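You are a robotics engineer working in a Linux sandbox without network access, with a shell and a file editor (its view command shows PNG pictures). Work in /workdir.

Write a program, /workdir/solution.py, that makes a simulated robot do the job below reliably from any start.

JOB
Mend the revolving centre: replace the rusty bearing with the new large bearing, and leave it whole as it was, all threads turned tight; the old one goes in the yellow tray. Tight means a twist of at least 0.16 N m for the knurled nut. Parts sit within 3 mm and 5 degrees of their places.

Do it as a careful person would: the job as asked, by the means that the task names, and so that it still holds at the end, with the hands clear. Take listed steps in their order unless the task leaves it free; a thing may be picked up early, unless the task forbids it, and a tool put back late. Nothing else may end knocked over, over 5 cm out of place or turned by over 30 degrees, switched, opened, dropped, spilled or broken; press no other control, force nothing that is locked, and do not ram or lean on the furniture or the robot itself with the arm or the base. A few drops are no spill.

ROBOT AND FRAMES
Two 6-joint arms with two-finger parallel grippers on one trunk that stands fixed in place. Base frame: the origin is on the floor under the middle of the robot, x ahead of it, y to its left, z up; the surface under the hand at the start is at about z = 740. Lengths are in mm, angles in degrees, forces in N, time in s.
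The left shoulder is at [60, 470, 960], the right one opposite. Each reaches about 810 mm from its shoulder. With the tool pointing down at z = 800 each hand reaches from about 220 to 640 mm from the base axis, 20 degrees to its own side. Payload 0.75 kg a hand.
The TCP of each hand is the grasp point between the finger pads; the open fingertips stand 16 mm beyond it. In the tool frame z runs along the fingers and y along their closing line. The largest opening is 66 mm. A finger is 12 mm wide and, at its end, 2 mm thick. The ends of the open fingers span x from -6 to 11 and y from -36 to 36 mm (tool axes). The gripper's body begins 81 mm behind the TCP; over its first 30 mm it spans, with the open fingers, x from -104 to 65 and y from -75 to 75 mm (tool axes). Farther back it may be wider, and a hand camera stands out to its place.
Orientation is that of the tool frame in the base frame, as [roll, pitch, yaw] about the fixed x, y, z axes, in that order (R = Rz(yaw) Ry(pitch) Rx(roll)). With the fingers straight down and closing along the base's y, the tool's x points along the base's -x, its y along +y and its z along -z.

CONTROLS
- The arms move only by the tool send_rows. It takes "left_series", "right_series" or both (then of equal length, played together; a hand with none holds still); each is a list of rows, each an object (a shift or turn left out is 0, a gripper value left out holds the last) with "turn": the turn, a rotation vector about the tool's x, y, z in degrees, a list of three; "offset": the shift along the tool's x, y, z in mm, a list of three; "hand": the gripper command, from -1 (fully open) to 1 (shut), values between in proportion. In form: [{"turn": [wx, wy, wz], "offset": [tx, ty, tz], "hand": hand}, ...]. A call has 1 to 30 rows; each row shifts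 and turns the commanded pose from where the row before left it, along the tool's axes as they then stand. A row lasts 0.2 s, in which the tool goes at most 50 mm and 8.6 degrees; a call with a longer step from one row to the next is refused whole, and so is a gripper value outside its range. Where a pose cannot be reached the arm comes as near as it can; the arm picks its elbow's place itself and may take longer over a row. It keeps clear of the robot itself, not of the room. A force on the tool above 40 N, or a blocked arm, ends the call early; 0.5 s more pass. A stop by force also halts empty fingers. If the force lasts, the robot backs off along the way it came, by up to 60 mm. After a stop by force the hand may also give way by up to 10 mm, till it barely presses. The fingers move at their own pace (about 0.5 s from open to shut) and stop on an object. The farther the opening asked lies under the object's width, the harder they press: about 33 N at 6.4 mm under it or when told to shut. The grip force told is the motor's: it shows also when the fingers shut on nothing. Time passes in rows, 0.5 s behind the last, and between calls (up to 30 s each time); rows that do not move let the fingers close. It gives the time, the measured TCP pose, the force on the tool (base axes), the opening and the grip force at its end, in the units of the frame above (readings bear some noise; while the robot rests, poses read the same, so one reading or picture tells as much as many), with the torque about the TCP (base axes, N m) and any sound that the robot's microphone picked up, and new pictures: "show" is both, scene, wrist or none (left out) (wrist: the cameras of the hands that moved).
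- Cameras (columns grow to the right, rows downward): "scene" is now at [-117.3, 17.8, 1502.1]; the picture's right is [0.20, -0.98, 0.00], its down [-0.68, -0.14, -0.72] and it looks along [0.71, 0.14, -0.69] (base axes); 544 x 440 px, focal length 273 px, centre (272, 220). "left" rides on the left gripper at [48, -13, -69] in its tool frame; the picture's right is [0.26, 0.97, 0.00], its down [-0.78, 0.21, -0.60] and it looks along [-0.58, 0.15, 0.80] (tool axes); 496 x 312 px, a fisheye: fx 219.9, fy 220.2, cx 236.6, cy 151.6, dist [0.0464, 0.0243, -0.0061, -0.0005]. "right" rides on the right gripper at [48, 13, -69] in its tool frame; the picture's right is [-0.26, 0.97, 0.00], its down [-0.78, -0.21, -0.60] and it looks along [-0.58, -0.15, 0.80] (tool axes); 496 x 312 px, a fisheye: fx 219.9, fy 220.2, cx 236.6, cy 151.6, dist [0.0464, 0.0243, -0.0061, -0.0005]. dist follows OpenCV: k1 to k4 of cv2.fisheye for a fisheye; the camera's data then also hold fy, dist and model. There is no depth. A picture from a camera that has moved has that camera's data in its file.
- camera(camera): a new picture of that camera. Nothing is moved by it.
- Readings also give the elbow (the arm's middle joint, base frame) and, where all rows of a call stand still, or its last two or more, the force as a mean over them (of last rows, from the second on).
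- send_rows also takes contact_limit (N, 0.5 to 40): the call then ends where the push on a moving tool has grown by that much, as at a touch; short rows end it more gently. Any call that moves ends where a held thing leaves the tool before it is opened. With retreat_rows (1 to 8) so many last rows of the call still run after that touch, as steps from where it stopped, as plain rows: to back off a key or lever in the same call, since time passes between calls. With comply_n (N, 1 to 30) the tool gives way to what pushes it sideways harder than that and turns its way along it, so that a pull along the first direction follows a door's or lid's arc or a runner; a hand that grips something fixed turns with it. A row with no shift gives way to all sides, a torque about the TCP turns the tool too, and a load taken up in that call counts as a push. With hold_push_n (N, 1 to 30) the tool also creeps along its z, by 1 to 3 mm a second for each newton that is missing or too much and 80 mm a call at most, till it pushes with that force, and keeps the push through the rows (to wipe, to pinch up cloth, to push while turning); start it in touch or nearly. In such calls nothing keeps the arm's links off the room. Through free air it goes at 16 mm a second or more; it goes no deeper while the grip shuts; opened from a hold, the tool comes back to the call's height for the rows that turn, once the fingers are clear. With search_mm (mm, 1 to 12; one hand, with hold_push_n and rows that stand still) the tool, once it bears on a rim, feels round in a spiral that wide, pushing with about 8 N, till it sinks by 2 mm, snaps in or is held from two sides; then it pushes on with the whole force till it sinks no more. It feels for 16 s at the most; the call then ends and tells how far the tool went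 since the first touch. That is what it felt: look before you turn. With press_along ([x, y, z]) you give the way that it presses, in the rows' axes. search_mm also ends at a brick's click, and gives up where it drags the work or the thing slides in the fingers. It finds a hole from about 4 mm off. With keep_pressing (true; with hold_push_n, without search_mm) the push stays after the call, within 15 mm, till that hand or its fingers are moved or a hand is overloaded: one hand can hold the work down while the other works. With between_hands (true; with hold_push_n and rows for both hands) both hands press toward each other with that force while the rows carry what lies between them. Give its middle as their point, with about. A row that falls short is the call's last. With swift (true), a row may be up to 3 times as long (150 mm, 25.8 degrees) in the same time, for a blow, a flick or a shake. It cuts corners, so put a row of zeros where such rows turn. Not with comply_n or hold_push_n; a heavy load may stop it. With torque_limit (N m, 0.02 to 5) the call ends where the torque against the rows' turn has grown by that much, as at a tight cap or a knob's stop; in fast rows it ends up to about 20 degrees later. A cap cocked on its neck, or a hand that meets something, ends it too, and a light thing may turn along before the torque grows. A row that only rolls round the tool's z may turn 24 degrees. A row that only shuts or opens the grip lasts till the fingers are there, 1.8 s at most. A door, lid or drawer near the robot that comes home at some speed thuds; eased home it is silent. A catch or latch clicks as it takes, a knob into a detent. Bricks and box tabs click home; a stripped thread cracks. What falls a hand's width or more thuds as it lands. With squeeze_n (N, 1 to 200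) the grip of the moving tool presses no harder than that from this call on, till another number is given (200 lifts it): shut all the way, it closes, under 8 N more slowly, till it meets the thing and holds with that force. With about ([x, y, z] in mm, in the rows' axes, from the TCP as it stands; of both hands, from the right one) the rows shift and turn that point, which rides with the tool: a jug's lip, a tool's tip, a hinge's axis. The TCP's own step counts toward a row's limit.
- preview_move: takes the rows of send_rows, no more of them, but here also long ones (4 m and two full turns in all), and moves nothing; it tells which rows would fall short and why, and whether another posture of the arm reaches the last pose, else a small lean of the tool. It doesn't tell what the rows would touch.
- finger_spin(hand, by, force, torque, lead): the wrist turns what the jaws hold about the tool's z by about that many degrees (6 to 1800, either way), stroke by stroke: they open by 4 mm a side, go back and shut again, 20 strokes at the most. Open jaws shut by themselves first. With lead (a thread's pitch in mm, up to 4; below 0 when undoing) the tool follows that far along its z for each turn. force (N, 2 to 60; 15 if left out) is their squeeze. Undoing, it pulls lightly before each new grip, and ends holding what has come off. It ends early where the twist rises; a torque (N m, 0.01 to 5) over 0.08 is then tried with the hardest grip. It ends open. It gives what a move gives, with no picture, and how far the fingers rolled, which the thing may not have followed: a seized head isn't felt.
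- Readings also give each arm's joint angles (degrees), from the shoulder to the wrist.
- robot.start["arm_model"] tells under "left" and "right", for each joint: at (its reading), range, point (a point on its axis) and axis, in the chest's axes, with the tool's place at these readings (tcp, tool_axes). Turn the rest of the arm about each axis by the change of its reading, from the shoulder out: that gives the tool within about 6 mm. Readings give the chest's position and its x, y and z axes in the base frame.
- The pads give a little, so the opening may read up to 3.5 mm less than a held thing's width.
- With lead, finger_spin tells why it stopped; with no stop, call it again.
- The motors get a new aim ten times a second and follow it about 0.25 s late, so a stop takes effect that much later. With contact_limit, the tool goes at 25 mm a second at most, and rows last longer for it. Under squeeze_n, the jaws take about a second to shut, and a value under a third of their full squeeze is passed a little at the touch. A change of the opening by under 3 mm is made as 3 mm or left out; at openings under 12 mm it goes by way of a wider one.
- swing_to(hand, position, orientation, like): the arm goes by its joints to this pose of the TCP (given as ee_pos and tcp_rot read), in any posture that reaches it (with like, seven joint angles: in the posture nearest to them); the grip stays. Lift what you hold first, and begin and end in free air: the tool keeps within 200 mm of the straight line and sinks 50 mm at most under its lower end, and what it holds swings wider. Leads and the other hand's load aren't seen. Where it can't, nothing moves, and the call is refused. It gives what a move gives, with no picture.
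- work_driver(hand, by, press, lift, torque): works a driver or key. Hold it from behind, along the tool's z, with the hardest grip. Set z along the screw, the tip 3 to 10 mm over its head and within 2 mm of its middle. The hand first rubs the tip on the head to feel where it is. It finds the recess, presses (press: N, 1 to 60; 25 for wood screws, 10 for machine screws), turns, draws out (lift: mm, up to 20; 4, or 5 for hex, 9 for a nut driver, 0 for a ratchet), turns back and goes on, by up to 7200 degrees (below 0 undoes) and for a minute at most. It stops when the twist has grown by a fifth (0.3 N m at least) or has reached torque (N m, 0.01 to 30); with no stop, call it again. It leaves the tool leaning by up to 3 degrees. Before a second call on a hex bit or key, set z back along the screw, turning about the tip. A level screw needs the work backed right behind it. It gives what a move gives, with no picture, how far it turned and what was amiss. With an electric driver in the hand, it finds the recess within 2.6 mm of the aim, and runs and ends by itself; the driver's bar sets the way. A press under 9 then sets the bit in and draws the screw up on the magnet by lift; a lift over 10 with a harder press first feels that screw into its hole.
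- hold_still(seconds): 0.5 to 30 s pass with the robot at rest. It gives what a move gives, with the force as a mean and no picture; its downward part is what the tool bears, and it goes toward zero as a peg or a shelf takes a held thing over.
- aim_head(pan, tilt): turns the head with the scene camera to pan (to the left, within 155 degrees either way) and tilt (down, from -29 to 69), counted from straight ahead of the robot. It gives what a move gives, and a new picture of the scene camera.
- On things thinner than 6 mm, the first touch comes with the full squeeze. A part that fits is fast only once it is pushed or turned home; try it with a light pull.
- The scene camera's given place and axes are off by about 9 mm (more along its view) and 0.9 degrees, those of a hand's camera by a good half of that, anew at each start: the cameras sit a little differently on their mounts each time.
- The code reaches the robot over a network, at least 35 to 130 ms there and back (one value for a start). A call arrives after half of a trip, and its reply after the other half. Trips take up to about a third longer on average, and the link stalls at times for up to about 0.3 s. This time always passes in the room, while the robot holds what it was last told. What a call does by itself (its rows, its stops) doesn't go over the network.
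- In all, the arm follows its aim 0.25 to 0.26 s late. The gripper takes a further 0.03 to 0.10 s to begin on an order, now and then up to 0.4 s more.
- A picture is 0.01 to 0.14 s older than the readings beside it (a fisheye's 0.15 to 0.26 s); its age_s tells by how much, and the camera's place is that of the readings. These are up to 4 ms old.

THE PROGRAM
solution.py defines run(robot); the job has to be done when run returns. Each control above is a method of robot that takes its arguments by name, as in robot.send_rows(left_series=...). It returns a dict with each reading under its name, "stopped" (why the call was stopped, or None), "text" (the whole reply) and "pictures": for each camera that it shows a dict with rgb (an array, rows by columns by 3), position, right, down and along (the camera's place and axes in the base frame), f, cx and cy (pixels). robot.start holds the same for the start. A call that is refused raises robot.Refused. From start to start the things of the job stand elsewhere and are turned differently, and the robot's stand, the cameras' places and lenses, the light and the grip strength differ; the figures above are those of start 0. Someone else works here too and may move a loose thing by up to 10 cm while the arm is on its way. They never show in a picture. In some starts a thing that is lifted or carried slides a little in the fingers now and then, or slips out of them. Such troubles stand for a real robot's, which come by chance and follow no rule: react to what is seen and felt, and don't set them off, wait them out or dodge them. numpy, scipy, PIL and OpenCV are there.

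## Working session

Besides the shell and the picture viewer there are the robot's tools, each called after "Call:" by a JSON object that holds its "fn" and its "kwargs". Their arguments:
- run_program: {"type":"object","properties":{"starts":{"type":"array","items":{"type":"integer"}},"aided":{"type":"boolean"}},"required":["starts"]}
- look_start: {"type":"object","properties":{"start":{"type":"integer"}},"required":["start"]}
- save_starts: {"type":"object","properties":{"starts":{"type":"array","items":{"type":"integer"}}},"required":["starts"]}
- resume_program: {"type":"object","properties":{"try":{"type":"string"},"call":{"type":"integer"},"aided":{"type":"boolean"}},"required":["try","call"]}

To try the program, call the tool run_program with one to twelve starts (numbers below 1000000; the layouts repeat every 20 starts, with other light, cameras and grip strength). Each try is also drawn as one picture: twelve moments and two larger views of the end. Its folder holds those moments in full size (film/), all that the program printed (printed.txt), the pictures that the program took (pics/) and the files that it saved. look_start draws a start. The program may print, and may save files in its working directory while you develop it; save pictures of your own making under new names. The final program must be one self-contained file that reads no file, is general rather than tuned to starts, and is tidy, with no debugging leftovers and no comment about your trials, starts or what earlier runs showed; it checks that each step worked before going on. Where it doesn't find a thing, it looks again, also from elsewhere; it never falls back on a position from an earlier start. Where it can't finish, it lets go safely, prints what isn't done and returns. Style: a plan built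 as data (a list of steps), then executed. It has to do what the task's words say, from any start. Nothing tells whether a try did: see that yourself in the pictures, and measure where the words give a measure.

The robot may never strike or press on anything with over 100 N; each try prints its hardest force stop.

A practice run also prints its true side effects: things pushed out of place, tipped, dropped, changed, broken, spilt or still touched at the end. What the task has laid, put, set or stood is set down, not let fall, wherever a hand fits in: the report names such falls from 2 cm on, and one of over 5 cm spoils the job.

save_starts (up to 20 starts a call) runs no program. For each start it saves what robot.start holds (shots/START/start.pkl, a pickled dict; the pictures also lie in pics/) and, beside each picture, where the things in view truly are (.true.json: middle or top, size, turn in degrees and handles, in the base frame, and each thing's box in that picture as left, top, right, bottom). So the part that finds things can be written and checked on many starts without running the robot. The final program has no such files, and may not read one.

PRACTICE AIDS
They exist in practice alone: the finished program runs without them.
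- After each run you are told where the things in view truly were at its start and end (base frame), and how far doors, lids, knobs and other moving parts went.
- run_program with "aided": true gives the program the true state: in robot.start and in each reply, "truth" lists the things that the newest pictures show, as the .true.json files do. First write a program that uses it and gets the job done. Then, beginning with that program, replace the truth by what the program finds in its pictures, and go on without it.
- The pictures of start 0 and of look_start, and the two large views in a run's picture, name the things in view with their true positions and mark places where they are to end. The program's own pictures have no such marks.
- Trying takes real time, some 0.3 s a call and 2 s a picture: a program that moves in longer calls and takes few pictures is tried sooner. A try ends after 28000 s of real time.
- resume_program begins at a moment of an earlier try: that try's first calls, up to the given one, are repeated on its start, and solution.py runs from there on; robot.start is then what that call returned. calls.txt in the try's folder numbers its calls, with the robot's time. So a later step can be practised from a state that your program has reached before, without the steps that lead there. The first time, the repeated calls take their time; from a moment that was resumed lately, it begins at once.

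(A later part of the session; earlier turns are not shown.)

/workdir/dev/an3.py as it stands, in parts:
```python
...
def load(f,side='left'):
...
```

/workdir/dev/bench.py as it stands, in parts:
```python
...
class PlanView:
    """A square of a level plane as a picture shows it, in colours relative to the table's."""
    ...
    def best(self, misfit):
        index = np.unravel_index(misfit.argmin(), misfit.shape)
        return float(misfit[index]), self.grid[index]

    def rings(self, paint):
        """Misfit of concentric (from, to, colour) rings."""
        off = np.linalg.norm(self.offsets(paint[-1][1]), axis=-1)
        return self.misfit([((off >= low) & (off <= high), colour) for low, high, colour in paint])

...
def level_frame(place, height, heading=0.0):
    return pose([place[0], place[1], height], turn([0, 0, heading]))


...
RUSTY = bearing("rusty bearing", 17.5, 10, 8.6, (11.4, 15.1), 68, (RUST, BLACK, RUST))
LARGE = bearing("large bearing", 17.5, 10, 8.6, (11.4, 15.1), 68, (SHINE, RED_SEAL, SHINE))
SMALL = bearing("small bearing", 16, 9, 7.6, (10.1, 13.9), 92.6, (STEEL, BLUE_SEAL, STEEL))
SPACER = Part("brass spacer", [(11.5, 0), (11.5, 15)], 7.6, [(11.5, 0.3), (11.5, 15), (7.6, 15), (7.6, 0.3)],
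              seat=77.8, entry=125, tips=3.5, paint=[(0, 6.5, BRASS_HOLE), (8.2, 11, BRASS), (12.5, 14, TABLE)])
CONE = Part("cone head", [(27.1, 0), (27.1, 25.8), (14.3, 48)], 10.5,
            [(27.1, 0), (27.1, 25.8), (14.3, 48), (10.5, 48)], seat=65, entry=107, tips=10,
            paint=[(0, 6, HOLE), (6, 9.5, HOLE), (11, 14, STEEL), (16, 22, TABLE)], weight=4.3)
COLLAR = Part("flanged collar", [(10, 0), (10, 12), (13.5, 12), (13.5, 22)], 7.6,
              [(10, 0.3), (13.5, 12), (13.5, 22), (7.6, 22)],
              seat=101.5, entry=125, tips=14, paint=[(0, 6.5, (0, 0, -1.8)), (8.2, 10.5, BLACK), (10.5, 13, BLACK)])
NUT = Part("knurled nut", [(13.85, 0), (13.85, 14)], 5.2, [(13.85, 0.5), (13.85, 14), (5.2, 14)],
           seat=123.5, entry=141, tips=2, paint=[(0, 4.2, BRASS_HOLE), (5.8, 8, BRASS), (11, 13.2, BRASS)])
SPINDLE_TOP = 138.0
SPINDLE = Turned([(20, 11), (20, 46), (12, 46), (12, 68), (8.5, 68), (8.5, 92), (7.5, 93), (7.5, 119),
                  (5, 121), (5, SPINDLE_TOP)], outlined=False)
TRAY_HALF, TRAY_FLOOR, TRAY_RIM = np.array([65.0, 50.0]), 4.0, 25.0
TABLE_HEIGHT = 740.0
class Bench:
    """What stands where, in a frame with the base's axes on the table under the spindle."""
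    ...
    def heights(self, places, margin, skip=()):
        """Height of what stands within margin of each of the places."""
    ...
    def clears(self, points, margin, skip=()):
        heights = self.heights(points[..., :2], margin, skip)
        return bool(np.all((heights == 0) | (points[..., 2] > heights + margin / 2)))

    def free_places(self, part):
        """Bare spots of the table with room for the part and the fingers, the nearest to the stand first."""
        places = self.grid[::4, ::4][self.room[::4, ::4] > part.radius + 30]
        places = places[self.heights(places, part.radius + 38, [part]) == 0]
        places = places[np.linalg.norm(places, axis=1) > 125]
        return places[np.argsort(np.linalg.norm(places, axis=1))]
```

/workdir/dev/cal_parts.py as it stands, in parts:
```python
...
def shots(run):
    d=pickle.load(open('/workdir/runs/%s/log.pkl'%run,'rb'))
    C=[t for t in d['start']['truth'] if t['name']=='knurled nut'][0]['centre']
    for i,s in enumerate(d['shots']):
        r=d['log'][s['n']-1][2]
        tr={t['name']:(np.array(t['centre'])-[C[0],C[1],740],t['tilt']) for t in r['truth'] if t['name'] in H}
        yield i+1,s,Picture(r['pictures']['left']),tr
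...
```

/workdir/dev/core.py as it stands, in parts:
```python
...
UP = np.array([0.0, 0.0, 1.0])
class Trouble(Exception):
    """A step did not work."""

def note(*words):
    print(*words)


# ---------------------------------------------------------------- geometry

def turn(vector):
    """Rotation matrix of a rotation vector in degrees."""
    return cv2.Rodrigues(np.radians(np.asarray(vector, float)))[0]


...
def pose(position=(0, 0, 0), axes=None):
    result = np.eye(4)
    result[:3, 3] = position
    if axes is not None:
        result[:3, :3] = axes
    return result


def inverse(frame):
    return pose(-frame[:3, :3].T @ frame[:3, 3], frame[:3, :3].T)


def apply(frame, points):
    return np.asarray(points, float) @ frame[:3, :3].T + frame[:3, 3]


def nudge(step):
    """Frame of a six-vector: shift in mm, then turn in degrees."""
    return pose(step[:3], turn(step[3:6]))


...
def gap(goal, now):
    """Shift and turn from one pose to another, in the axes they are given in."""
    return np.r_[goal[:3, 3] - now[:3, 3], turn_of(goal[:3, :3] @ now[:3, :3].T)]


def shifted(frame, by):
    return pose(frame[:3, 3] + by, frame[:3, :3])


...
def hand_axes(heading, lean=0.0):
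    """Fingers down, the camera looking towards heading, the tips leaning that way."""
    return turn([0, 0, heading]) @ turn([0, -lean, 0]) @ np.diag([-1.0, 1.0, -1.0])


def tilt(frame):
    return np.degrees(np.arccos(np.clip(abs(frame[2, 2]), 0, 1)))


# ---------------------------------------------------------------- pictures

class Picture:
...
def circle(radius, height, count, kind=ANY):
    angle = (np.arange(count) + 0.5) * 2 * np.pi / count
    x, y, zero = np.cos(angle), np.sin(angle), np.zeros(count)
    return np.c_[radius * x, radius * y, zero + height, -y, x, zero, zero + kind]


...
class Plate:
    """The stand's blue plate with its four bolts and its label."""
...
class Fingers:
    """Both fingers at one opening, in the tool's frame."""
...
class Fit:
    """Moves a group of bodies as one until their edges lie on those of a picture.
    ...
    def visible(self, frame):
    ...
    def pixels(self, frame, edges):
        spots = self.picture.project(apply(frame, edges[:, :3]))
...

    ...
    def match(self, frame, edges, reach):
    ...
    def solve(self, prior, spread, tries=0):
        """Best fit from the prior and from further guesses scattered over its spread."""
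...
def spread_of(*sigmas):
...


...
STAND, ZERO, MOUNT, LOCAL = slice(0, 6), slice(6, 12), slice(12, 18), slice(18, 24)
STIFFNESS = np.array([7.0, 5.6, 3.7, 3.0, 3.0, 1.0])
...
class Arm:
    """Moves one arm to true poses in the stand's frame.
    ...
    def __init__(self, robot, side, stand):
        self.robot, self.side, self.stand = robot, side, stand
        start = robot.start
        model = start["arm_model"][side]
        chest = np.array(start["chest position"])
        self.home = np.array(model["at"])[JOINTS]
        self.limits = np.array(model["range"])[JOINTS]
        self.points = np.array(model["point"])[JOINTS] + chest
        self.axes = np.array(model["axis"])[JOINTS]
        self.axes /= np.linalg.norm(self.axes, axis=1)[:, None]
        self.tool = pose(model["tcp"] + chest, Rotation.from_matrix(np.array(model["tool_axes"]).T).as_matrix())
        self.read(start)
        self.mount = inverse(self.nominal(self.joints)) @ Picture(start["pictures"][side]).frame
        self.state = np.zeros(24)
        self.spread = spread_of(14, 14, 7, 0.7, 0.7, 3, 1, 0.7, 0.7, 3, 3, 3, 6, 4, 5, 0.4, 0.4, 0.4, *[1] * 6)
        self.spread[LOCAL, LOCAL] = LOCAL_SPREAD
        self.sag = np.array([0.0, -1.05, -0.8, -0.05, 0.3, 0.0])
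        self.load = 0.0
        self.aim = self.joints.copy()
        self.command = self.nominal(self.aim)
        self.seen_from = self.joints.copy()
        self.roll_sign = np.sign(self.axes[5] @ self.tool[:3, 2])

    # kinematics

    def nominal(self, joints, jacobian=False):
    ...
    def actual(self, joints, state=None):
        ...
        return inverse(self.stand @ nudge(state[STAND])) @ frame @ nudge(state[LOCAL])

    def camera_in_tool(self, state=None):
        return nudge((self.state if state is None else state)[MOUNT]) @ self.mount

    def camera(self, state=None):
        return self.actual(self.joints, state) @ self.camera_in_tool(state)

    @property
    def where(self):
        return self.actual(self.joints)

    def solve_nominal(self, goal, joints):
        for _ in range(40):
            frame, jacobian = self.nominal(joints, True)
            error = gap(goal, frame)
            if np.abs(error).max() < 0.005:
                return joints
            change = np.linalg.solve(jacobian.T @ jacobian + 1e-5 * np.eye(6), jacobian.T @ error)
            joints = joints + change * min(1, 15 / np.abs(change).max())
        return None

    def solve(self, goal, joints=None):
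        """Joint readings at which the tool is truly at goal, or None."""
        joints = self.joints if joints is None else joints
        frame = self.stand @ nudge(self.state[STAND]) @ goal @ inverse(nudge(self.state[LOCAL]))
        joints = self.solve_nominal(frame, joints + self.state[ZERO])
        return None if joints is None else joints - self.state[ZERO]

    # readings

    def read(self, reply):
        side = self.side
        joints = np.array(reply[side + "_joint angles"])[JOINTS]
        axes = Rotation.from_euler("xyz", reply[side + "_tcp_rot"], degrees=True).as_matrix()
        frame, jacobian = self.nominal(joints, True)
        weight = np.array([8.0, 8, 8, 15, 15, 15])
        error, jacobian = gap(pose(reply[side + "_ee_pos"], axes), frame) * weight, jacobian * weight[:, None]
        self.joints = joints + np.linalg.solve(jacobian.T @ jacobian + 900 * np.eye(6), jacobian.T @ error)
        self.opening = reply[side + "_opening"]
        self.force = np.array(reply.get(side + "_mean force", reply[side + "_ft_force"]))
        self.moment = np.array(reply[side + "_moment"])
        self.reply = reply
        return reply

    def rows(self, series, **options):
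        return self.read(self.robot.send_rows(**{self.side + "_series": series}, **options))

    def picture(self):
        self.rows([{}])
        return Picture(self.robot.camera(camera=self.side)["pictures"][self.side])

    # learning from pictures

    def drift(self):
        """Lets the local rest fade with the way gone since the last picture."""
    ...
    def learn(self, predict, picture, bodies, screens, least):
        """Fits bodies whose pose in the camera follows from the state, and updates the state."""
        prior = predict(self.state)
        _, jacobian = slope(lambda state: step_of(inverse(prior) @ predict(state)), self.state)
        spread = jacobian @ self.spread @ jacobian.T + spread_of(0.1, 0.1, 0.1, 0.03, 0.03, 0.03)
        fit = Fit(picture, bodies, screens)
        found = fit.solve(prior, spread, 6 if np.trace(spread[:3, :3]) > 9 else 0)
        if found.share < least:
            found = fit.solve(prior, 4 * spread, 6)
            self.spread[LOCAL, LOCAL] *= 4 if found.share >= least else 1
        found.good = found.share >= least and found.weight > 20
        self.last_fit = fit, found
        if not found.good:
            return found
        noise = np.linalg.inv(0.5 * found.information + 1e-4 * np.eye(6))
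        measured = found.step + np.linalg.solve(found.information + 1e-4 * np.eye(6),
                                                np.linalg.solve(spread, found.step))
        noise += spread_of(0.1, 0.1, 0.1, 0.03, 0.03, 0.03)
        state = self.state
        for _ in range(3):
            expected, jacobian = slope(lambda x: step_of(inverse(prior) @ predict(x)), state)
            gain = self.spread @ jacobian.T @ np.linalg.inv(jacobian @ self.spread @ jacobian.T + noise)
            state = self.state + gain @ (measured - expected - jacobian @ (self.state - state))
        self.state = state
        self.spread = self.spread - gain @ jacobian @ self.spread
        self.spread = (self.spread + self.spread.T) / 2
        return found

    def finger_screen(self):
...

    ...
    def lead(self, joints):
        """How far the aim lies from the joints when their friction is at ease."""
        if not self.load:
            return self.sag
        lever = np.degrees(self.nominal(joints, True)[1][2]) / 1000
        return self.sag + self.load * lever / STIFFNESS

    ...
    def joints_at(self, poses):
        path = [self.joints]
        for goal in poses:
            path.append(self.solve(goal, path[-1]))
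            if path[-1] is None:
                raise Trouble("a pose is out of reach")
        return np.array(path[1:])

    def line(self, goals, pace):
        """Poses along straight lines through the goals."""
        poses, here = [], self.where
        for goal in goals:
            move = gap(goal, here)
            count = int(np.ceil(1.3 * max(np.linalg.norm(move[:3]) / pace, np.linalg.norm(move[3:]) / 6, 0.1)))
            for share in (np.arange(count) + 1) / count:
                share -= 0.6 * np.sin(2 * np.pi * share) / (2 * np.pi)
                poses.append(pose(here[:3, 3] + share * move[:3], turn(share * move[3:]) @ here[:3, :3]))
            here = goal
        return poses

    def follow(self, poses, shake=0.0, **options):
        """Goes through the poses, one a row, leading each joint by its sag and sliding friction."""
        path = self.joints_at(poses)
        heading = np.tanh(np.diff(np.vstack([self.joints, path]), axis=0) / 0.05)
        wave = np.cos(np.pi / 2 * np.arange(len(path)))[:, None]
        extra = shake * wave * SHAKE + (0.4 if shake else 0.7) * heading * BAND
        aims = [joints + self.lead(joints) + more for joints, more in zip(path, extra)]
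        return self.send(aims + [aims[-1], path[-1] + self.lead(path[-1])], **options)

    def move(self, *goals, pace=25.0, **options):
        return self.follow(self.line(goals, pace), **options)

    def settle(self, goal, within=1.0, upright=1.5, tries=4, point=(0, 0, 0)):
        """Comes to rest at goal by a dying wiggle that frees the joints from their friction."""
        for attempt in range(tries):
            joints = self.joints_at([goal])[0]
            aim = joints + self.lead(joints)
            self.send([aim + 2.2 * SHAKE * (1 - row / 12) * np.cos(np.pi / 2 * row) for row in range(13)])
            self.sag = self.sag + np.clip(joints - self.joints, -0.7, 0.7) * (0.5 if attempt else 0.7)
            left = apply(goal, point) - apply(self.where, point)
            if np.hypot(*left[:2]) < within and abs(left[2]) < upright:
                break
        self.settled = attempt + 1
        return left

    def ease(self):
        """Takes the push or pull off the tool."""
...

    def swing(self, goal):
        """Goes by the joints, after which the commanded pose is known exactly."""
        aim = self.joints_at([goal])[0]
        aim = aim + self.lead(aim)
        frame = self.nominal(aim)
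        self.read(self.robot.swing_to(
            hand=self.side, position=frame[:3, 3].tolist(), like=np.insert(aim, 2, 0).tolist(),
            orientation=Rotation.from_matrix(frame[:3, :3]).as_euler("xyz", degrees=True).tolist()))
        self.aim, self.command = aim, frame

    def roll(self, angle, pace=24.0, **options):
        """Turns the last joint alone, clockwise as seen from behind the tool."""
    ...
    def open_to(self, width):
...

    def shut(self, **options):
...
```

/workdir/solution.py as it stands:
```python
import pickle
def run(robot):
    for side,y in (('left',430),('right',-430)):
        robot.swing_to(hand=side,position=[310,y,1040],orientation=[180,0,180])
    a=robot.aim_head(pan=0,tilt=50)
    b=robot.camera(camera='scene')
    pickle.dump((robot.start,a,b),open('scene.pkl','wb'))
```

```bash
cd /workdir; python3 - <<'E'
s=open('dev/core.py').read()
def rep(a,b,n=1):
    global s
    assert s.count(a)>=1,a
    s=s.replace(a,b)
rep('''def note(*words):
    print(*words)


''','')
rep('''        self.spread = spread_of(14, 14, 7, 0.7, 0.7, 3, 1,''','''        self.spread = spread_of(16, 16, 7, 0.7, 0.7, 4, 1,''')
rep('''        self.load = 0.0
        self.aim''','''        self.held, self.hold = None, None
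        self.calibrated, self.aim_known = False, False
        self.aim''')
rep('''        self.roll_sign = np.sign(self.axes[5] @ self.tool[:3, 2])
''','''        self.roll_sign = np.sign(self.axes[5] @ self.tool[:3, 2])
        self.wrist = apply(inverse(self.tool), self.points[4])
        self.reach = np.linalg.norm(np.diff(self.points[[1, 2, 4]], axis=0), axis=1).sum() * np.cos(np.radians(7))
''')
rep('''    # readings
''','''    @property
    def shoulder(self):
        return apply(inverse(self.stand @ nudge(self.state[STAND])), self.points[1])

    @property
    def pivot(self):
        """The point of the tool that matters: the foot of what it holds, else the pads."""
        return self.hold[:3, 3] if self.held else np.array([0.0, 0.0, 10.0])

    def outward(self, place):
        way = place[:2] - self.shoulder[:2]
        return np.degrees(np.arctan2(way[1], way[0]))

    def stretch(self, goal):
        return np.linalg.norm(apply(goal, self.wrist) - self.shoulder)

    def lean_in(self, goal, about=None):
        """The goal, leant about a point towards the shoulder just as far as the arm's reach needs."""
        if self.stretch(goal) <= self.reach:
            return goal
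        about = apply(goal, self.pivot) if about is None else about
        hand, arm = apply(goal, self.wrist) - about, self.shoulder - about
        near, far = np.linalg.norm(hand), np.linalg.norm(arm)
        wanted = np.arccos(np.clip((near ** 2 + far ** 2 - self.reach ** 2) / (2 * near * far), -1, 1))
        axis = np.cross(hand, arm)
        rotation = turn(axis / np.linalg.norm(axis) * np.degrees(np.arccos(hand @ arm / near / far) - wanted))
        return pose(about - rotation @ about, rotation) @ goal

    def posture(self, goal):
        """Joint readings within their ranges for a goal that may lie far off."""
        joints = self.joints_at([goal])[0]
        joints[5] = (joints[5] + 180) % 360 - 180
        if np.any(joints < self.limits[:, 0] + 3) or np.any(joints > self.limits[:, 1] - 3):
            raise Trouble("a pose lies beyond a joint's range")
        return joints

    # readings
''')
rep('''        if not self.load:
            return self.sag
        lever = np.degrees(self.nominal(joints, True)[1][2]) / 1000
        return self.sag + self.load * lever / STIFFNESS''','''        if not self.held or not self.held.weight:
            return self.sag
        lever = np.degrees(self.nominal(joints, True)[1][2]) / 1000
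        return self.sag + self.held.weight * lever / STIFFNESS''')
rep('''        self.command = self.nominal(self.aim)

    def joints_at''','''        self.command = self.nominal(self.aim)
        self.aim_known = False
        say('    STOP', self.reply["stopped"], self.force.round(0))  #D

    def joints_at''')
rep("path.append(self.solve(goal, path[-1]))","path.append(self.solve(self.lean_in(goal), path[-1]))")
a=s.index("    def line(self");b=s.index("    def follow(")
s=s[:a]+'''    def line(self, start, goal, pace):
        """Poses along a straight line."""
        move = gap(goal, start)
        return [pose(start[:3, 3] + share * move[:3], turn(share * move[3:]) @ start[:3, :3])
                for share in eased(move, pace)]

    def arc(self, start, goal, pace):
        """Poses along the way on which all joints turn evenly."""
        first, last = self.posture(start), self.posture(goal)
        move = np.r_[gap(goal, start)[:3], np.abs(last - first).max(), 0, 0]
        return [self.actual(first + share * (last - first)) for share in eased(move, pace)]

'''+s[b:]
rep('''    def move(self, *goals, pace=25.0, **options):
        return self.follow(self.line(goals, pace), **options)''','''    def move(self, goal, pace=25.0, **options):
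        return self.follow(self.line(self.where, goal, pace), **options)''')
rep("    def settle(self, goal, within=1.0, upright=1.5, tries=4, point=(0, 0, 0)):","    def settle(self, goal, within=1.0, upright=1.5, tries=4):")
rep("left = apply(goal, point) - apply(self.where, point)","left = apply(goal, self.pivot) - apply(self.where, self.pivot)")
rep("        self.settled = attempt + 1\n","        say('    settle', left, attempt + 1)  #D\n")
rep("        aim = self.joints_at([goal])[0]\n        aim = aim + self.lead(aim)\n        frame","        aim = self.posture(goal)\n        aim = aim + self.lead(aim)\n        frame")
rep("        self.aim, self.command = aim, frame\n","        self.aim, self.command, self.aim_known = aim, frame, True\n")
rep('''def tilt(frame):''','''def eased(move, pace):
    """Shares of a move, one a row, that begin and end slowly."""
    count = int(np.ceil(1.3 * max(np.linalg.norm(move[:3]) / pace, np.linalg.norm(move[3:]) / 6.5, 0.1)))
    shares = (np.arange(count) + 1) / count
    return shares - 0.6 * np.sin(2 * np.pi * shares) / (2 * np.pi)


def tilt(frame):''')
rep("        self.last_fit = fit, found\n","        FITS.append((fit, found))  #D\n")
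open('dev/core.py','w').write(s)
E
cat > dev/job.py <<'E'


# ---------------------------------------------------------------- the job

AXIS = np.zeros(2)
HELD_SPREAD = spread_of(1.5, 0.4, 2.0, 0.7, 5.0, 0.01)
TIGHT = 0.3


def hand_points(opening):
    """Points on the underside of the fingers, the camera and the gripper's body."""
    fingers = [(x, side * (opening / 2 + y), z) for side in (1, -1)
               for z, xs, ys in ((16, (-5, 10), (0, 3)), (0, (-8, 12), (0, 10)), (-20, (-15, 0, 16), (3, 18)),
                                 (-40, (-22, 3, 28), (5, 20, 36))) for x in xs for y in ys]
    camera = [(x, y, -52) for x in (30, 48, 66) for y in (-34, -17, 0, 17, 34)]
    body = [(x, y, -81) for x in np.linspace(-104, 65, 11) for y in np.linspace(-75, 75, 10)]
    return np.array(fingers + camera + body)


def grip_on(part, lean=0.0):
    """The part's frame in the tool's when it is well held."""
    rise = np.sin(np.radians(lean))
    return inverse(pose([0, 0, part.tips + 4 + 7 * rise], hand_axes(0, lean)) @ pose([-4 * rise, 0, -12]))


def span_for(part):
    return min(66.0, 2 * part.radius + 14)


class Job:
    def __init__(self, robot):
        self.robot = robot
        self.arms = [Arm(robot, side, pose(TABLE_HEIGHT * UP)) for side in ("left", "right")]
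        self.worker = self.busy = self.bench = None

    # seeing

    def view(self, arm, target, distance, swerve=0.0, ahead=15.0):
        """The pose from which the hand's camera sees a point at that distance, clear of the fingers."""
        axes = hand_axes(arm.outward(target) + swerve)
        angle = np.radians(ahead)
        sight = arm.mount[:3, 3] * [1, 0, 1] + distance * np.array([-np.sin(angle), 0, np.cos(angle)])
        return arm.lean_in(pose(target - axes @ sight, axes), target)

    def screens(self, arm):
        screens = [arm.finger_screen()]
        if arm.held:
            screens.append((arm.held.outline, inverse(arm.camera_in_tool()) @ arm.hold))
        return screens

    def column(self, arm):
        """The spindle and the parts on it, as screens."""
        camera = inverse(arm.camera())
        return [(SPINDLE, camera)] + [(part.outline, camera @ pose(part.seat * UP)) for part in self.bench.stack]

    def see_stand(self, arm, picture, least=0.45):
        bodies = [(Plate(), self.bench.plate), (SPINDLE, pose())]
        whole = NUT in self.bench.stack and not arm.calibrated
        bodies += [(part.shape if whole and part in (CONE, NUT) else part.outline, pose(part.seat * UP))
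                   for part in self.bench.stack]
        return arm.learn(lambda state: inverse(arm.camera(state)), picture, bodies, self.screens(arm), least).good

    def see_held(self, arm, picture):
        """Measures how the part sits in the fingers, and returns by how much it has tipped in them."""
        camera = inverse(arm.camera_in_tool())
        fit = Fit(picture, [(arm.held.shape, pose())], [arm.finger_screen()] + self.column(arm)[:1])
        found = fit.solve(camera @ arm.hold, HELD_SPREAD, 4)
        if found.share < 0.55:
            found = max(found, fit.solve(camera @ arm.hold, 9 * HELD_SPREAD, 8), key=lambda other: other.share)
        FITS.append((fit, found))  #D
        say('    held %.2f' % found.share, found.step, 'truth', truth(arm.held, self.bench), 'est', (arm.camera() @ found.frame)[:3, 3])  #D
        if found.share < 0.4:
            return 0.0
        arm.hold[:3, 3] = (inverse(camera) @ found.frame)[:3, 3]
        return np.hypot(*found.step[3:5])

    def look(self, arm):
        picture = arm.picture()
        arm.drift()
        shot(arm, picture)  #D
        return picture

    def calibrate(self, arm):
        """Learns the arm's errors from views of the stand and of its own fingers."""
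        seen = 0
        for swerve, distance, opening in ((0, 290, 66), (45, 225, 45), (-30, 225, 56), (20, 330, 66), (-50, 260, 45)):
            arm.open_to(opening)
            self.travel(arm, self.view(arm, 50 * UP, distance, swerve, 22))
            picture = self.look(arm)
            arm.learn(lambda state: inverse(arm.camera_in_tool(state)), picture,
                      [(Fingers(arm.opening), pose())], (), 0.5)
            seen += self.see_stand(arm, picture)
            if seen == 3:
                arm.calibrated = True
                say('  calibrated', arm.side, arm.state)  #D
                return
        raise Trouble("the stand could not be measured")

    def guess(self, arm, picture, part, middle, half, ruled_out=()):
        """Misfit and place of what looks most like the part standing on the table."""
        view = PlanView(picture, arm.camera(), middle, half, part.height, 1.0, self.screens(arm))
        misfit = view.rings(part.paint) + (self.bench.heights(view.grid, 0, self.bench.places) > 0)
        for place in ruled_out:
            misfit += np.linalg.norm(view.grid - place, axis=-1) < 20
        return view.best(misfit)

    def scan(self, arm):
        """Takes a picture, notes where the loose parts in it stand now, and returns their feet."""
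        picture, seen = self.look(arm), {}
        for part, place in self.bench.places.items():
            misfit, place = self.guess(arm, picture, part, place, 135)
            if misfit > 0.42:
                continue
            fit = Fit(picture, [(part.shape, pose())], self.screens(arm))
            rise = 0.4 if arm is self.worker else 2.5
            found = fit.solve(inverse(arm.camera()) @ level_frame(place, 0), spread_of(2, 2, rise, 0.4, 0.4, 0.01), 3)
            FITS.append((fit, found))  #D
            say('    scan', part.name, '%.2f %.2f' % (misfit, found.share), (arm.camera() @ found.frame)[:3, 3], truth(part, self.bench))  #D
            if misfit - 0.3 * found.share < 0.16:
                seen[part] = (arm.camera() @ found.frame)[:3, 3]
        self.bench.places.update({part: foot[:2] for part, foot in seen.items()})
        return seen

    def inspect(self, arm, part, place):
        """Looks at a place from close by, and returns the part's foot if it stands there."""
        for _ in range(3):
            self.travel(arm, self.view(arm, np.r_[place, part.height], 140))
            foot = self.scan(arm).get(part)
            if foot is None or np.linalg.norm(foot[:2] - place) < 25:
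                return foot
            place = foot[:2]
        return None

    def find(self, arm, part):
        """The part's foot: looks where it was last seen, then farther and farther round."""
        last = self.bench.places[part]
        foot = self.inspect(arm, part, last)
        ruled_out = []
        for off, angle in [(0, 0)] + [(off, angle) for off in (130, 260) for angle in range(0, 360, 60)]:
            if foot is not None:
                return foot
            middle = last + turn([0, 0, angle])[:2, 0] * off
            if self.bench.room_near(middle) < 20:
                continue
            self.travel(arm, self.view(arm, np.r_[middle, 0], 320))
            self.bench.places[part] = last
            misfit, place = self.guess(arm, self.look(arm), part, middle, 170, ruled_out)
            say('    search', part.name, middle, '%.2f' % misfit, place, truth(part, self.bench))  #D
            if misfit < 0.5:
                self.bench.places[part] = place
                foot = self.inspect(arm, part, place)
                ruled_out.append(place)
        raise Trouble(f"the {part.name} is not to be found")

    # moving about

    def rest(self, arm):
        side = 1 if arm.side == "left" else -1
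        goal = inverse(arm.stand) @ pose([310, 430 * side, 1040], hand_axes(0))
        if arm is self.busy:
            self.travel(arm, goal)
        else:
            arm.swing(goal)

    def use(self, arm):
        """Lets the other arm withdraw, and makes this one ready."""
        if self.busy not in (None, arm):
            self.rest(self.busy)
        self.busy = arm
        if not arm.calibrated:
            self.calibrate(arm)
        return arm

    def travel(self, arm, goal):
        """Up, across over whatever stands between, and down to the goal."""
        points, start = hand_points(arm.opening), arm.where
        if arm.held:
            points = np.vstack([points, apply(arm.hold, circle(arm.held.radius, 0, 8)[:, :3])])
        far = np.linalg.norm(goal[:2, 3] - start[:2, 3]) > 40
        for level in range(55 if far else 0, 300, 6):
            first, last = (arm.lean_in(shifted(end, max(0, level - apply(end, points)[:, 2].min()) * UP))
                           for end in (start, goal))
            across = arm.arc(first, last, 25)
            if self.bench.clears(np.array([apply(frame, points) for frame in arm.arc(first, last, 12)]), 12):
                break
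        else:
            raise Trouble("there is no clear way")
        if not arm.aim_known:
            self.go(arm, arm.line(start, first, 12))
            arm.swing(first)
            start = first
        up, down = (arm.line(a, b, 15) if np.linalg.norm(gap(a, b)[:3]) > 2 else []
                    for a, b in ((start, first), (last, goal)))
        self.go(arm, up + across + down)

    def go(self, arm, poses):
        stopped = not arm.follow(poses)
        self.check_grip(arm)
        if stopped:
            raise Trouble(f"the arm was stopped: {arm.reply['stopped']}")

    def check_grip(self, arm):
        part = arm.held
        if part and not -5 < arm.opening - 2 * part.radius < 2.5:
            say('    GRIP', part.name, arm.opening, truth(part, self.bench))  #D
            arm.held = None
            self.bench.places[part] = apply(arm.where, arm.hold[:3, 3])[:2]
            raise Trouble(f"the {part.name} is not in the fingers")

    def grasp(self, arm, part, frame):
        arm.shut()
        if not -5 < arm.opening - 2 * part.radius < 2.5:
            say('    MISS', part.name, arm.opening, truth(part, self.bench))  #D
            arm.open_to(span_for(part))
            raise Trouble(f"the fingers missed the {part.name}")
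        arm.held, arm.hold = part, inverse(arm.where) @ frame
        arm.hold[1, 3] = 0.0

    def release(self, arm):
        part, arm.held = arm.held, None
        arm.ease()
        arm.open_to(span_for(part))

    def foot(self, arm):
        return apply(arm.where, arm.hold[:3, 3])

    def holding(self, arm, place, height, heading):
        """The tool's pose that puts the held part's foot there."""
        return level_frame(place, height, heading) @ inverse(arm.hold)

    # on the table

    def heading_for(self, arm, part, place, lean, skip=()):
        """A heading with which the hand reaches and fits round the part at that place, or None."""
        points = hand_points(span_for(part))
        for swerve in (0, 30, -30, 60, -60, 90, -90, 120, -120, 150, -150):
            heading = arm.outward(place) + swerve
            goal = level_frame(place, 0, heading) @ inverse(grip_on(part, lean))
            if 230 < arm.stretch(goal) < arm.reach - 6 and self.bench.clears(apply(goal, points), 9, (part, *skip)):
                return heading
        return None

    def carrier(self, part, *places, skip=()):
        """The arm and lean that serve for the part at all of the places, or None."""
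        for lean in (0, 12, 22, 32):
            for arm in self.arms:
                if all(self.heading_for(arm, part, place, lean, skip) is not None for place in places):
                    return arm, lean
        return None

    def pick(self, arm, part, foot, lean):
        heading = self.heading_for(arm, part, foot[:2], lean)
        if heading is None:
            raise Trouble(f"the hand does not fit round the {part.name}")
        frame = level_frame(foot, foot[2], heading)
        goal = frame @ inverse(grip_on(part, lean))
        arm.open_to(span_for(part))
        self.travel(arm, shifted(goal, (part.height - part.tips + 10) * UP))
        self.go(arm, arm.line(arm.where, shifted(goal, 3 * UP), 6))
        arm.settle(goal, 1.0, 1.2)
        self.grasp(arm, part, frame)
        del self.bench.places[part]
        say('  picked', part.name, 'lean', lean, 'op', arm.opening, arm.hold[:3, 3])  #D
        self.go(arm, arm.line(arm.where, shifted(goal, 25 * UP), 6))

    def set_down(self, arm, place, level, heading):
        self.travel(arm, self.holding(arm, place, level + 20, heading))
        self.see_held(arm, self.look(arm))
        for depth in (4, 8):
            self.go(arm, arm.line(arm.where, self.holding(arm, place, level - depth, heading), 3))
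            if self.foot(arm)[2] > level - depth + 3 and self.foot(arm)[2] < level + 2:
                break
        say('  down', arm.held.name, self.foot(arm), level, depth, arm.force.round(0))  #D
        part, place = arm.held, self.foot(arm)[:2]
        self.release(arm)
        self.go(arm, arm.line(arm.where, shifted(arm.where, (part.height - part.tips + 12) * UP), 7))
        return place

    def park(self, arm, lean=0, suits=lambda place: True):
        """Stands the held part on a free spot from which the working hand can take it upright."""
        part = arm.held
        for _ in range(4):
            place = next((place for place in self.bench.free_places(part)
                          if np.linalg.norm(place - self.worker.shoulder[:2]) < 560
                          and self.heading_for(self.worker, part, place, 0) == self.worker.outward(place)
                          and self.heading_for(arm, part, place, lean) is not None and suits(place)), None)
            if place is None:
                break
            self.travel(arm, self.view(arm, np.r_[place, 0], 200, ahead=6))
            self.scan(arm)
            heading = self.heading_for(arm, part, place, lean)
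            if heading is not None and self.bench.heights(place, part.radius + 25) == 0:
                self.bench.places[part] = self.set_down(arm, place, 0, heading)
                return
        raise Trouble(f"there is no free spot for the {part.name}")

    def fetch(self, part):
        """Takes a part from the table, upright in the working hand."""
        for _ in range(4):
            place = self.bench.places[part]
            arm, lean = self.carrier(part, place) if self.worker.stretch(pose(np.r_[place, 0])) > 900 else (self.worker, 0)
            foot = self.find(self.use(arm), part)
            if arm is self.worker and self.heading_for(arm, part, foot[:2], 0) is not None:
                return self.pick(arm, part, foot, 0)
            leans = [lean for lean in (0, 12, 22, 32) if self.heading_for(arm, part, foot[:2], lean) is not None]
            if not leans:
                raise Trouble(f"the {part.name} is out of reach")
            self.pick(arm, part, foot, leans[0])
            self.park(arm, leans[0])
        raise Trouble(f"the {part.name} could not be taken up")

    def lay_in_tray(self, arm, lean):
        self.travel(arm, self.view(arm, self.bench.tray[:3, 3], 330, ahead=10))
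        picture = self.look(arm)
        tray = PlanView(picture, arm.camera(), self.bench.tray[:2, 3], 200, 20, 2, self.screens(arm)).tray()
        say('  tray', None if tray is None else tray[:2, 3], self.bench.tray[:2, 3])  #D
        if tray is not None:
            self.bench.tray = tray
        place = self.bench.tray[:2, 3]
        heading = self.heading_for(arm, arm.held, place, lean, ["tray"])
        if heading is None:
            raise Trouble("the tray is out of reach")
        self.set_down(arm, place, TRAY_FLOOR, heading)

    # on the spindle

    def twist(self, start, end, place=AXIS):
        """Slides the held part from one height to another while turning it to and fro."""
        arm = self.worker
        rows = np.arange(1, 13)
        angles = arm.outward(AXIS) + 20 * (np.abs((rows - 3) % 12 - 6) - 3)
        arm.follow([self.holding(arm, place, start + (end - start) * row / 12, angle)
                    for row, angle in zip(rows, angles)], swift=True)
        say('    twist %.1f->%.1f' % (start, end), np.round(place, 1), self.foot(arm), arm.force.round(0), arm.opening)  #D
        self.check_grip(arm)
        return self.foot(arm)[2]

    def straddle(self, part, height, swerve=0.0):
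        """Brings the open fingers round a part on the spindle, and returns the part's frame."""
        arm = self.use(self.worker)
        frame = level_frame(AXIS, height, arm.outward(AXIS) + swerve)
        goal = frame @ inverse(grip_on(part))
        arm.open_to(span_for(part))
        self.travel(arm, pose(178 * UP, goal[:3, :3]))
        if not self.see_stand(arm, self.look(arm)):
            raise Trouble("the stand is not where it was")
        self.go(arm, arm.line(arm.where, shifted(goal, 2 * UP), 8))
        arm.settle(goal)
        return frame

    def draw_off(self, part):
        arm = self.worker
        self.grasp(arm, part, self.straddle(part, part.seat))
        self.bench.stack.remove(part)
        say('  grasp', part.name, arm.opening, arm.hold[:3, 3])  #D
        aim = height = self.foot(arm)[2]
        for _ in range(20):
            if height > part.entry - 1:
                break
            start, aim = aim, height + 14
            height = self.twist(start, aim)
        else:
            raise Trouble(f"the {part.name} is stuck on the spindle")
        self.go(arm, arm.line(arm.where, self.holding(arm, AXIS, SPINDLE_TOP + 15, arm.outward(AXIS)), 4))
        self.see_held(arm, self.look(arm))

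    def nut_frame(self, height, swerve):
        return level_frame(AXIS, height, self.worker.outward(AXIS) + swerve)

    def regrip_nut(self, height, swerve):
        """Lets go of the nut, rolls back and takes it again at that height."""
        arm = self.worker
        self.release(arm)
        arm.roll(-2 * swerve)
        frame = self.nut_frame(height, swerve)
        goal = frame @ inverse(grip_on(NUT))
        off = apply(goal, arm.pivot) - apply(arm.where, arm.pivot)
        if np.hypot(*off[:2]) > 1.2 or abs(off[2]) > 1.8:
            arm.settle(goal)
        self.grasp(arm, NUT, frame)

    def nut_lifts(self):
        """Whether the held nut follows a light pull."""
        arm = self.worker
        before = self.foot(arm)[2]
        arm.move(shifted(arm.where, 6 * UP), 2)
        say('    pull', self.foot(arm)[2] - before, arm.force.round(0))  #D
        return self.foot(arm)[2] - before > 2.5

    def unscrew(self):
        arm = self.worker
        self.grasp(arm, NUT, self.straddle(NUT, NUT.seat, -120))
        for stroke in range(1, 19):
            arm.roll(-240)
            say('    stroke', stroke, self.foot(arm), arm.opening, arm.moment[2])  #D
            if stroke > 6 and self.nut_lifts():
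                break
            self.regrip_nut(NUT.seat + min(stroke, 9), -120)
        else:
            raise Trouble("the nut does not come off")
        self.bench.stack.remove(NUT)
        self.go(arm, arm.line(arm.where, shifted(arm.where, 20 * UP), 4))
        self.see_held(arm, self.look(arm))

    def line_up(self, part):
        """Brings the held part onto the spindle's axis, just over its first close fit."""
        arm = self.worker
        heading = arm.outward(AXIS)
        self.travel(arm, self.holding(arm, AXIS, SPINDLE_TOP + 18, heading))
        picture = self.look(arm)
        tipped = self.see_held(arm, picture)
        self.see_stand(arm, picture)
        if tipped > 5:
            raise Trouble(f"the {part.name} has tipped in the fingers")
        arm.settle(self.holding(arm, AXIS, SPINDLE_TOP + 4, heading), 1.0, 3.0)
        if part.entry < SPINDLE_TOP:
            arm.follow(arm.line(arm.where, self.holding(arm, AXIS, part.entry, heading), 3), shake=1.0)
        arm.settle(self.holding(arm, AXIS, part.entry, heading), 0.6, 2.0)

    def work_down(self, part, goal):
        """Twists the held part down, feeling round where it meets a shoulder, till its foot is at goal."""
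        arm = self.worker
        aim = height = self.foot(arm)[2]
        stalls = 0
        while stalls < 9:
            guided = height < part.entry - 9
            place = AXIS if guided or stalls < 2 else turn([0, 0, 137 * stalls])[:2, 0] * (0.9 + 0.2 * stalls)
            start, aim = aim, max(height - (10 if guided else 6) - min(stalls, 3), goal - 10)
            before, height = height, self.twist(start, aim, place)
            stalls = stalls + 1 if before - height < 0.7 else 0
            if height < goal + 2 and stalls or height < goal - 1:
                return
        raise Trouble(f"the {part.name} does not go down")

    def slide_on(self, part):
        arm = self.worker
        self.line_up(part)
        self.work_down(part, part.seat)
        self.see_held(arm, self.look(arm))
        self.release(arm)
        self.bench.stack.append(part)
        self.go(arm, arm.line(arm.where, pose(178 * UP, arm.where[:3, :3]), 8))
        self.see_stand(arm, self.look(arm))
        say('  ON', part.name, truth(part, self.bench))  #D

    def screw_on(self):
        arm = self.worker
        self.line_up(NUT)
        self.work_down(NUT, 133)
        self.see_held(arm, self.look(arm))
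        height = self.foot(arm)[2]
        arm.roll(-120)
        for stroke in range(1, 19):
            arm.move(self.holding(arm, AXIS, height - 4, arm.outward(AXIS) + 120), 2)
            stopped = arm.roll(240, 24 if height > NUT.seat + 2.5 else 10, torque_limit=0.2)["stopped"]
            self.robot.camera(camera=arm.side)  #D
            say('    stroke', stroke, self.foot(arm), arm.opening, arm.force.round(0), arm.moment[2], stopped, truth(NUT, self.bench), arm.reply['text'][-200:] if 'sound' in arm.reply['text'] else '')  #D
            if stopped:
                break
            height -= 1
            self.regrip_nut(height, 120)
        for _ in range(3):  #D
            arm.roll(10, 5)  #D
            say('    more', arm.moment[2], arm.joints[5])  #D
            if abs(arm.moment[2]) > 0.33: break  #D
        self.release(arm)
        self.bench.stack.append(NUT)
        self.go(arm, arm.line(arm.where, pose(178 * UP, arm.where[:3, :3]), 8))
        self.see_stand(arm, self.look(arm))
        say('  ON', truth(NUT, self.bench))  #D

    # steps

    def survey(self):
        for arm in self.arms:
            self.rest(arm)
        self.robot.aim_head(pan=0, tilt=50)
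        self.bench = Bench(Picture(self.robot.camera(camera="scene")["pictures"]["scene"]))
        for arm in self.arms:
            arm.stand = self.bench.frame
        self.arms.sort(key=lambda arm: np.linalg.norm(arm.shoulder))
        self.worker = self.use(self.arms[0])

    def remove(self, part):
        self.unscrew() if part is NUT else self.draw_off(part)
        self.park(self.worker)

    def discard(self, part):
        self.draw_off(part)
        arm, lean, tray = self.worker, 0, self.bench.tray[:2, 3]
        if self.heading_for(arm, part, tray, 0, ["tray"]) is None:
            self.park(arm, 0, lambda place: self.carrier(part, place, tray, skip=["tray"]))
            arm, lean = self.carrier(part, self.bench.places[part], tray, skip=["tray"])
            self.pick(arm, part, self.find(self.use(arm), part), lean)
        self.lay_in_tray(arm, lean)

    def mount(self, part):
        self.fetch(part)
        self.screw_on() if part is NUT else self.slide_on(part)

    def finish(self):
        self.rest(self.busy)


PLAN = [
    ("find the centre, the new bearing and the tray", Job.survey),
    ("unscrew the knurled nut", Job.remove, NUT),
    ("take off the flanged collar", Job.remove, COLLAR),
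    ("take off the cone head", Job.remove, CONE),
    ("take off the small bearing", Job.remove, SMALL),
    ("take off the brass spacer", Job.remove, SPACER),
    ("put the rusty bearing in the tray", Job.discard, RUSTY),
    ("fit the new large bearing", Job.mount, LARGE),
    ("put back the brass spacer", Job.mount, SPACER),
    ("put back the small bearing", Job.mount, SMALL),
    ("put back the cone head", Job.mount, CONE),
    ("put back the flanged collar", Job.mount, COLLAR),
    ("screw the knurled nut tight", Job.mount, NUT),
    ("withdraw the hands", Job.finish),
]


def run(robot):
    job = Job(robot)
    for number, (title, action, *things) in enumerate(PLAN):
        if checkpoint(job, number, title): continue  #D
        try:
            action(job, *things)
        except (Trouble, robot.Refused) as trouble:
            print(f"could not {title}: {trouble}")
            say('TROUBLE', trouble)  #D
            return
E
python3 - <<'E'
s=open('/workdir/dev/bench.py').read()
s=s.replace('''    def free_places(''','''    def room_near(self, place):
        return self.room[np.linalg.norm(self.grid - place, axis=-1) < 60].max(initial=0)

    def free_places(''')
open('/workdir/dev/bench.py','w').write(s)
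E
cat > dev/dbg.py <<'E'


# ---- DEBUG
import pickle,os,copy,traceback,time
np.set_printoptions(precision=1,suppress=True,linewidth=170)
FITS=[];_last=[];_R=[None]
ALL={p.name:p for p in (RUSTY,LARGE,SMALL,SPACER,CONE,COLLAR,NUT)}
class Logged:
    def __init__(s,robot):
        s._r=robot;s.start=robot.start;s.Refused=robot.Refused;s.log=[];s.shots=[];s.n=0;s.truth={};s.marks={};s.resume=None;s.clock=0;s.C=None
        if robot.start['clock']>0.5:
            name,step=open('/workdir/dev/resume.txt').read().split()
            d=pickle.load(open('/workdir/runs/%s/log.pkl'%name,'rb'));s.start=d['start'];s.resume=(int(step),d['marks'][int(step)]);s.n=s.resume[1]['n'];s.marks={k:v for k,v in d['marks'].items() if k<int(step)}
        for t in s.start.get('truth') or []:
            if t['name'] in ('knurled nut','cone head'): s.C=t['centre']
        if s.resume: s.C=s.resume[1]['C']
    def __getattr__(s,name):
        def g(**k):
            r=getattr(s._r,name)(**k);s.n+=1;s.clock=r.get('clock',s.clock)
            if r.get('pictures'):
                s.truth={t['name']:t for t in r.get('truth') or []}
                if s.C is None and 'knurled nut' in s.truth: s.C=s.truth['knurled nut']['centre']
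            if 'sound' in r.get('text','').lower() or 'heard' in r.get('text','').lower(): say('    SOUND',[l for l in r['text'].split('\n') if 'sound' in l.lower() or 'heard' in l.lower()])
            s.log.append((s.n,name,k,{a:b for a,b in r.items() if a!='text'}));return r
        return g
    def save(s): pickle.dump(dict(log=s.log,shots=s.shots,start=s.start,marks=s.marks,C=s.C),open('log.pkl','wb'))
def truth(part,bench):
    R=_R[0];t=R.truth.get(part.name)
    return None if t is None or R.C is None else '%s t%d'%(np.array(t['centre'])-[R.C[0],R.C[1],740+part.height/2],t['tilt'])
def overlay(pic,fits,text=''):
    im=cv2.resize(pic.rgb,None,fx=2,fy=2,interpolation=cv2.INTER_CUBIC)
    for fit,found in fits:
        e=fit.visible(found.frame)
        if len(e)==0: continue
        uv,_=fit.pixels(found.frame,e);t,n,w=fit.match(found.frame,e,2);ok=(np.abs(((t-uv)*n).sum(1))<1)&(w>0)
        for p,o in zip(uv,ok): cv2.circle(im,(int((p[0]*2+.5)*16),int((p[1]*2+.5)*16)),14,(0,255,0) if o else (255,0,0),-1,cv2.LINE_AA,4)
        text+=' %.2f/%d'%(found.share,found.weight)
    cv2.putText(im,text,(250,18),0,.55,(255,255,255),3);cv2.putText(im,text,(250,18),0,.55,(0,0,0),1)
    return im
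def flush():
    if _last:
        n,p=_last.pop();cv2.imwrite('v%03d.jpg'%n,overlay(p,FITS,str(n))[:,:,::-1])
        _R[0].shots[-1]['shares']=[(type(f.bodies[0][0]).__name__,g.share,g.weight,g.step) for f,g in FITS]
    FITS.clear()
def shot(arm,picture):
    flush();R=_R[0]
    R.shots.append(dict(n=R.n,side=arm.side,cam=arm.camera(),tool=arm.where,opening=arm.opening,held=arm.held and arm.held.name,hold=copy.copy(arm.hold),truth=R.truth))
    _last.append((len(R.shots),picture));say('   v%d call %d t%.0f'%(len(R.shots),R.n,R.clock))
_log=open('log.txt','w')
def say(*a): print(*a,file=_log,flush=True)
def _pack(v):
    if isinstance(v,Part): return ('PART',v.name)
    if isinstance(v,dict): return {_pack(k):_pack(x) for k,x in v.items()}
    if isinstance(v,(list,set)): return type(v)(_pack(x) for x in v)
    return copy.deepcopy(v)
def _unpack(v):
    if isinstance(v,tuple) and len(v)==2 and isinstance(v[0],str) and v[0]=='PART': return ALL[v[1]]
    if isinstance(v,dict): return {_unpack(k):_unpack(x) for k,x in v.items()}
    if isinstance(v,(list,set)): return type(v)(_unpack(x) for x in v)
    return v
def checkpoint(job,number,title):
    R=_R[0]
    if R.resume:
        step,m=R.resume
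        if number<step: return True
        if number==step:
            job.bench=Bench.__new__(Bench);job.bench.__dict__.update(_unpack(m['bench']))
            by={a.side:a for a in job.arms}
            for d in m['arms']: by[d['side']].__dict__.update(_unpack(d))
            job.arms=[by[d['side']] for d in m['arms']];job.worker=job.arms[0];job.busy=by[m['busy']]
    if number:
        R.marks[number]=dict(n=R.n,C=R.C,bench=_pack(job.bench.__dict__),busy=job.busy.side,arms=[_pack({k:v for k,v in a.__dict__.items() if k not in ('robot','reply')}) for a in job.arms])
    say('STEP',number,title,'call',R.n,'t%.0f'%R.clock,'cpu%.0f'%time.process_time(),job.busy.sag if job.busy else '')
    return False
_run=run
def run(robot):
    _R[0]=R=Logged(robot)
    try: _run(R)
    except Exception:
        say(traceback.format_exc());print(traceback.format_exc()[-400:])
    finally: flush();R.save()
E
cat > dev/build.sh <<'E'
#!/bin/bash
# build.sh dev | final
cd /workdir
if [ "$1" = final ]; then cat dev/core.py dev/bench.py dev/job.py | grep -v '#D$' > solution.py
else cat dev/core.py dev/bench.py dev/job.py dev/dbg.py > solution.py; fi
python3 -m py_compile solution.py; python3 -m pyflakes solution.py 2>/dev/null | head
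E
dev/build.sh dev
```

```text
(no output)
```

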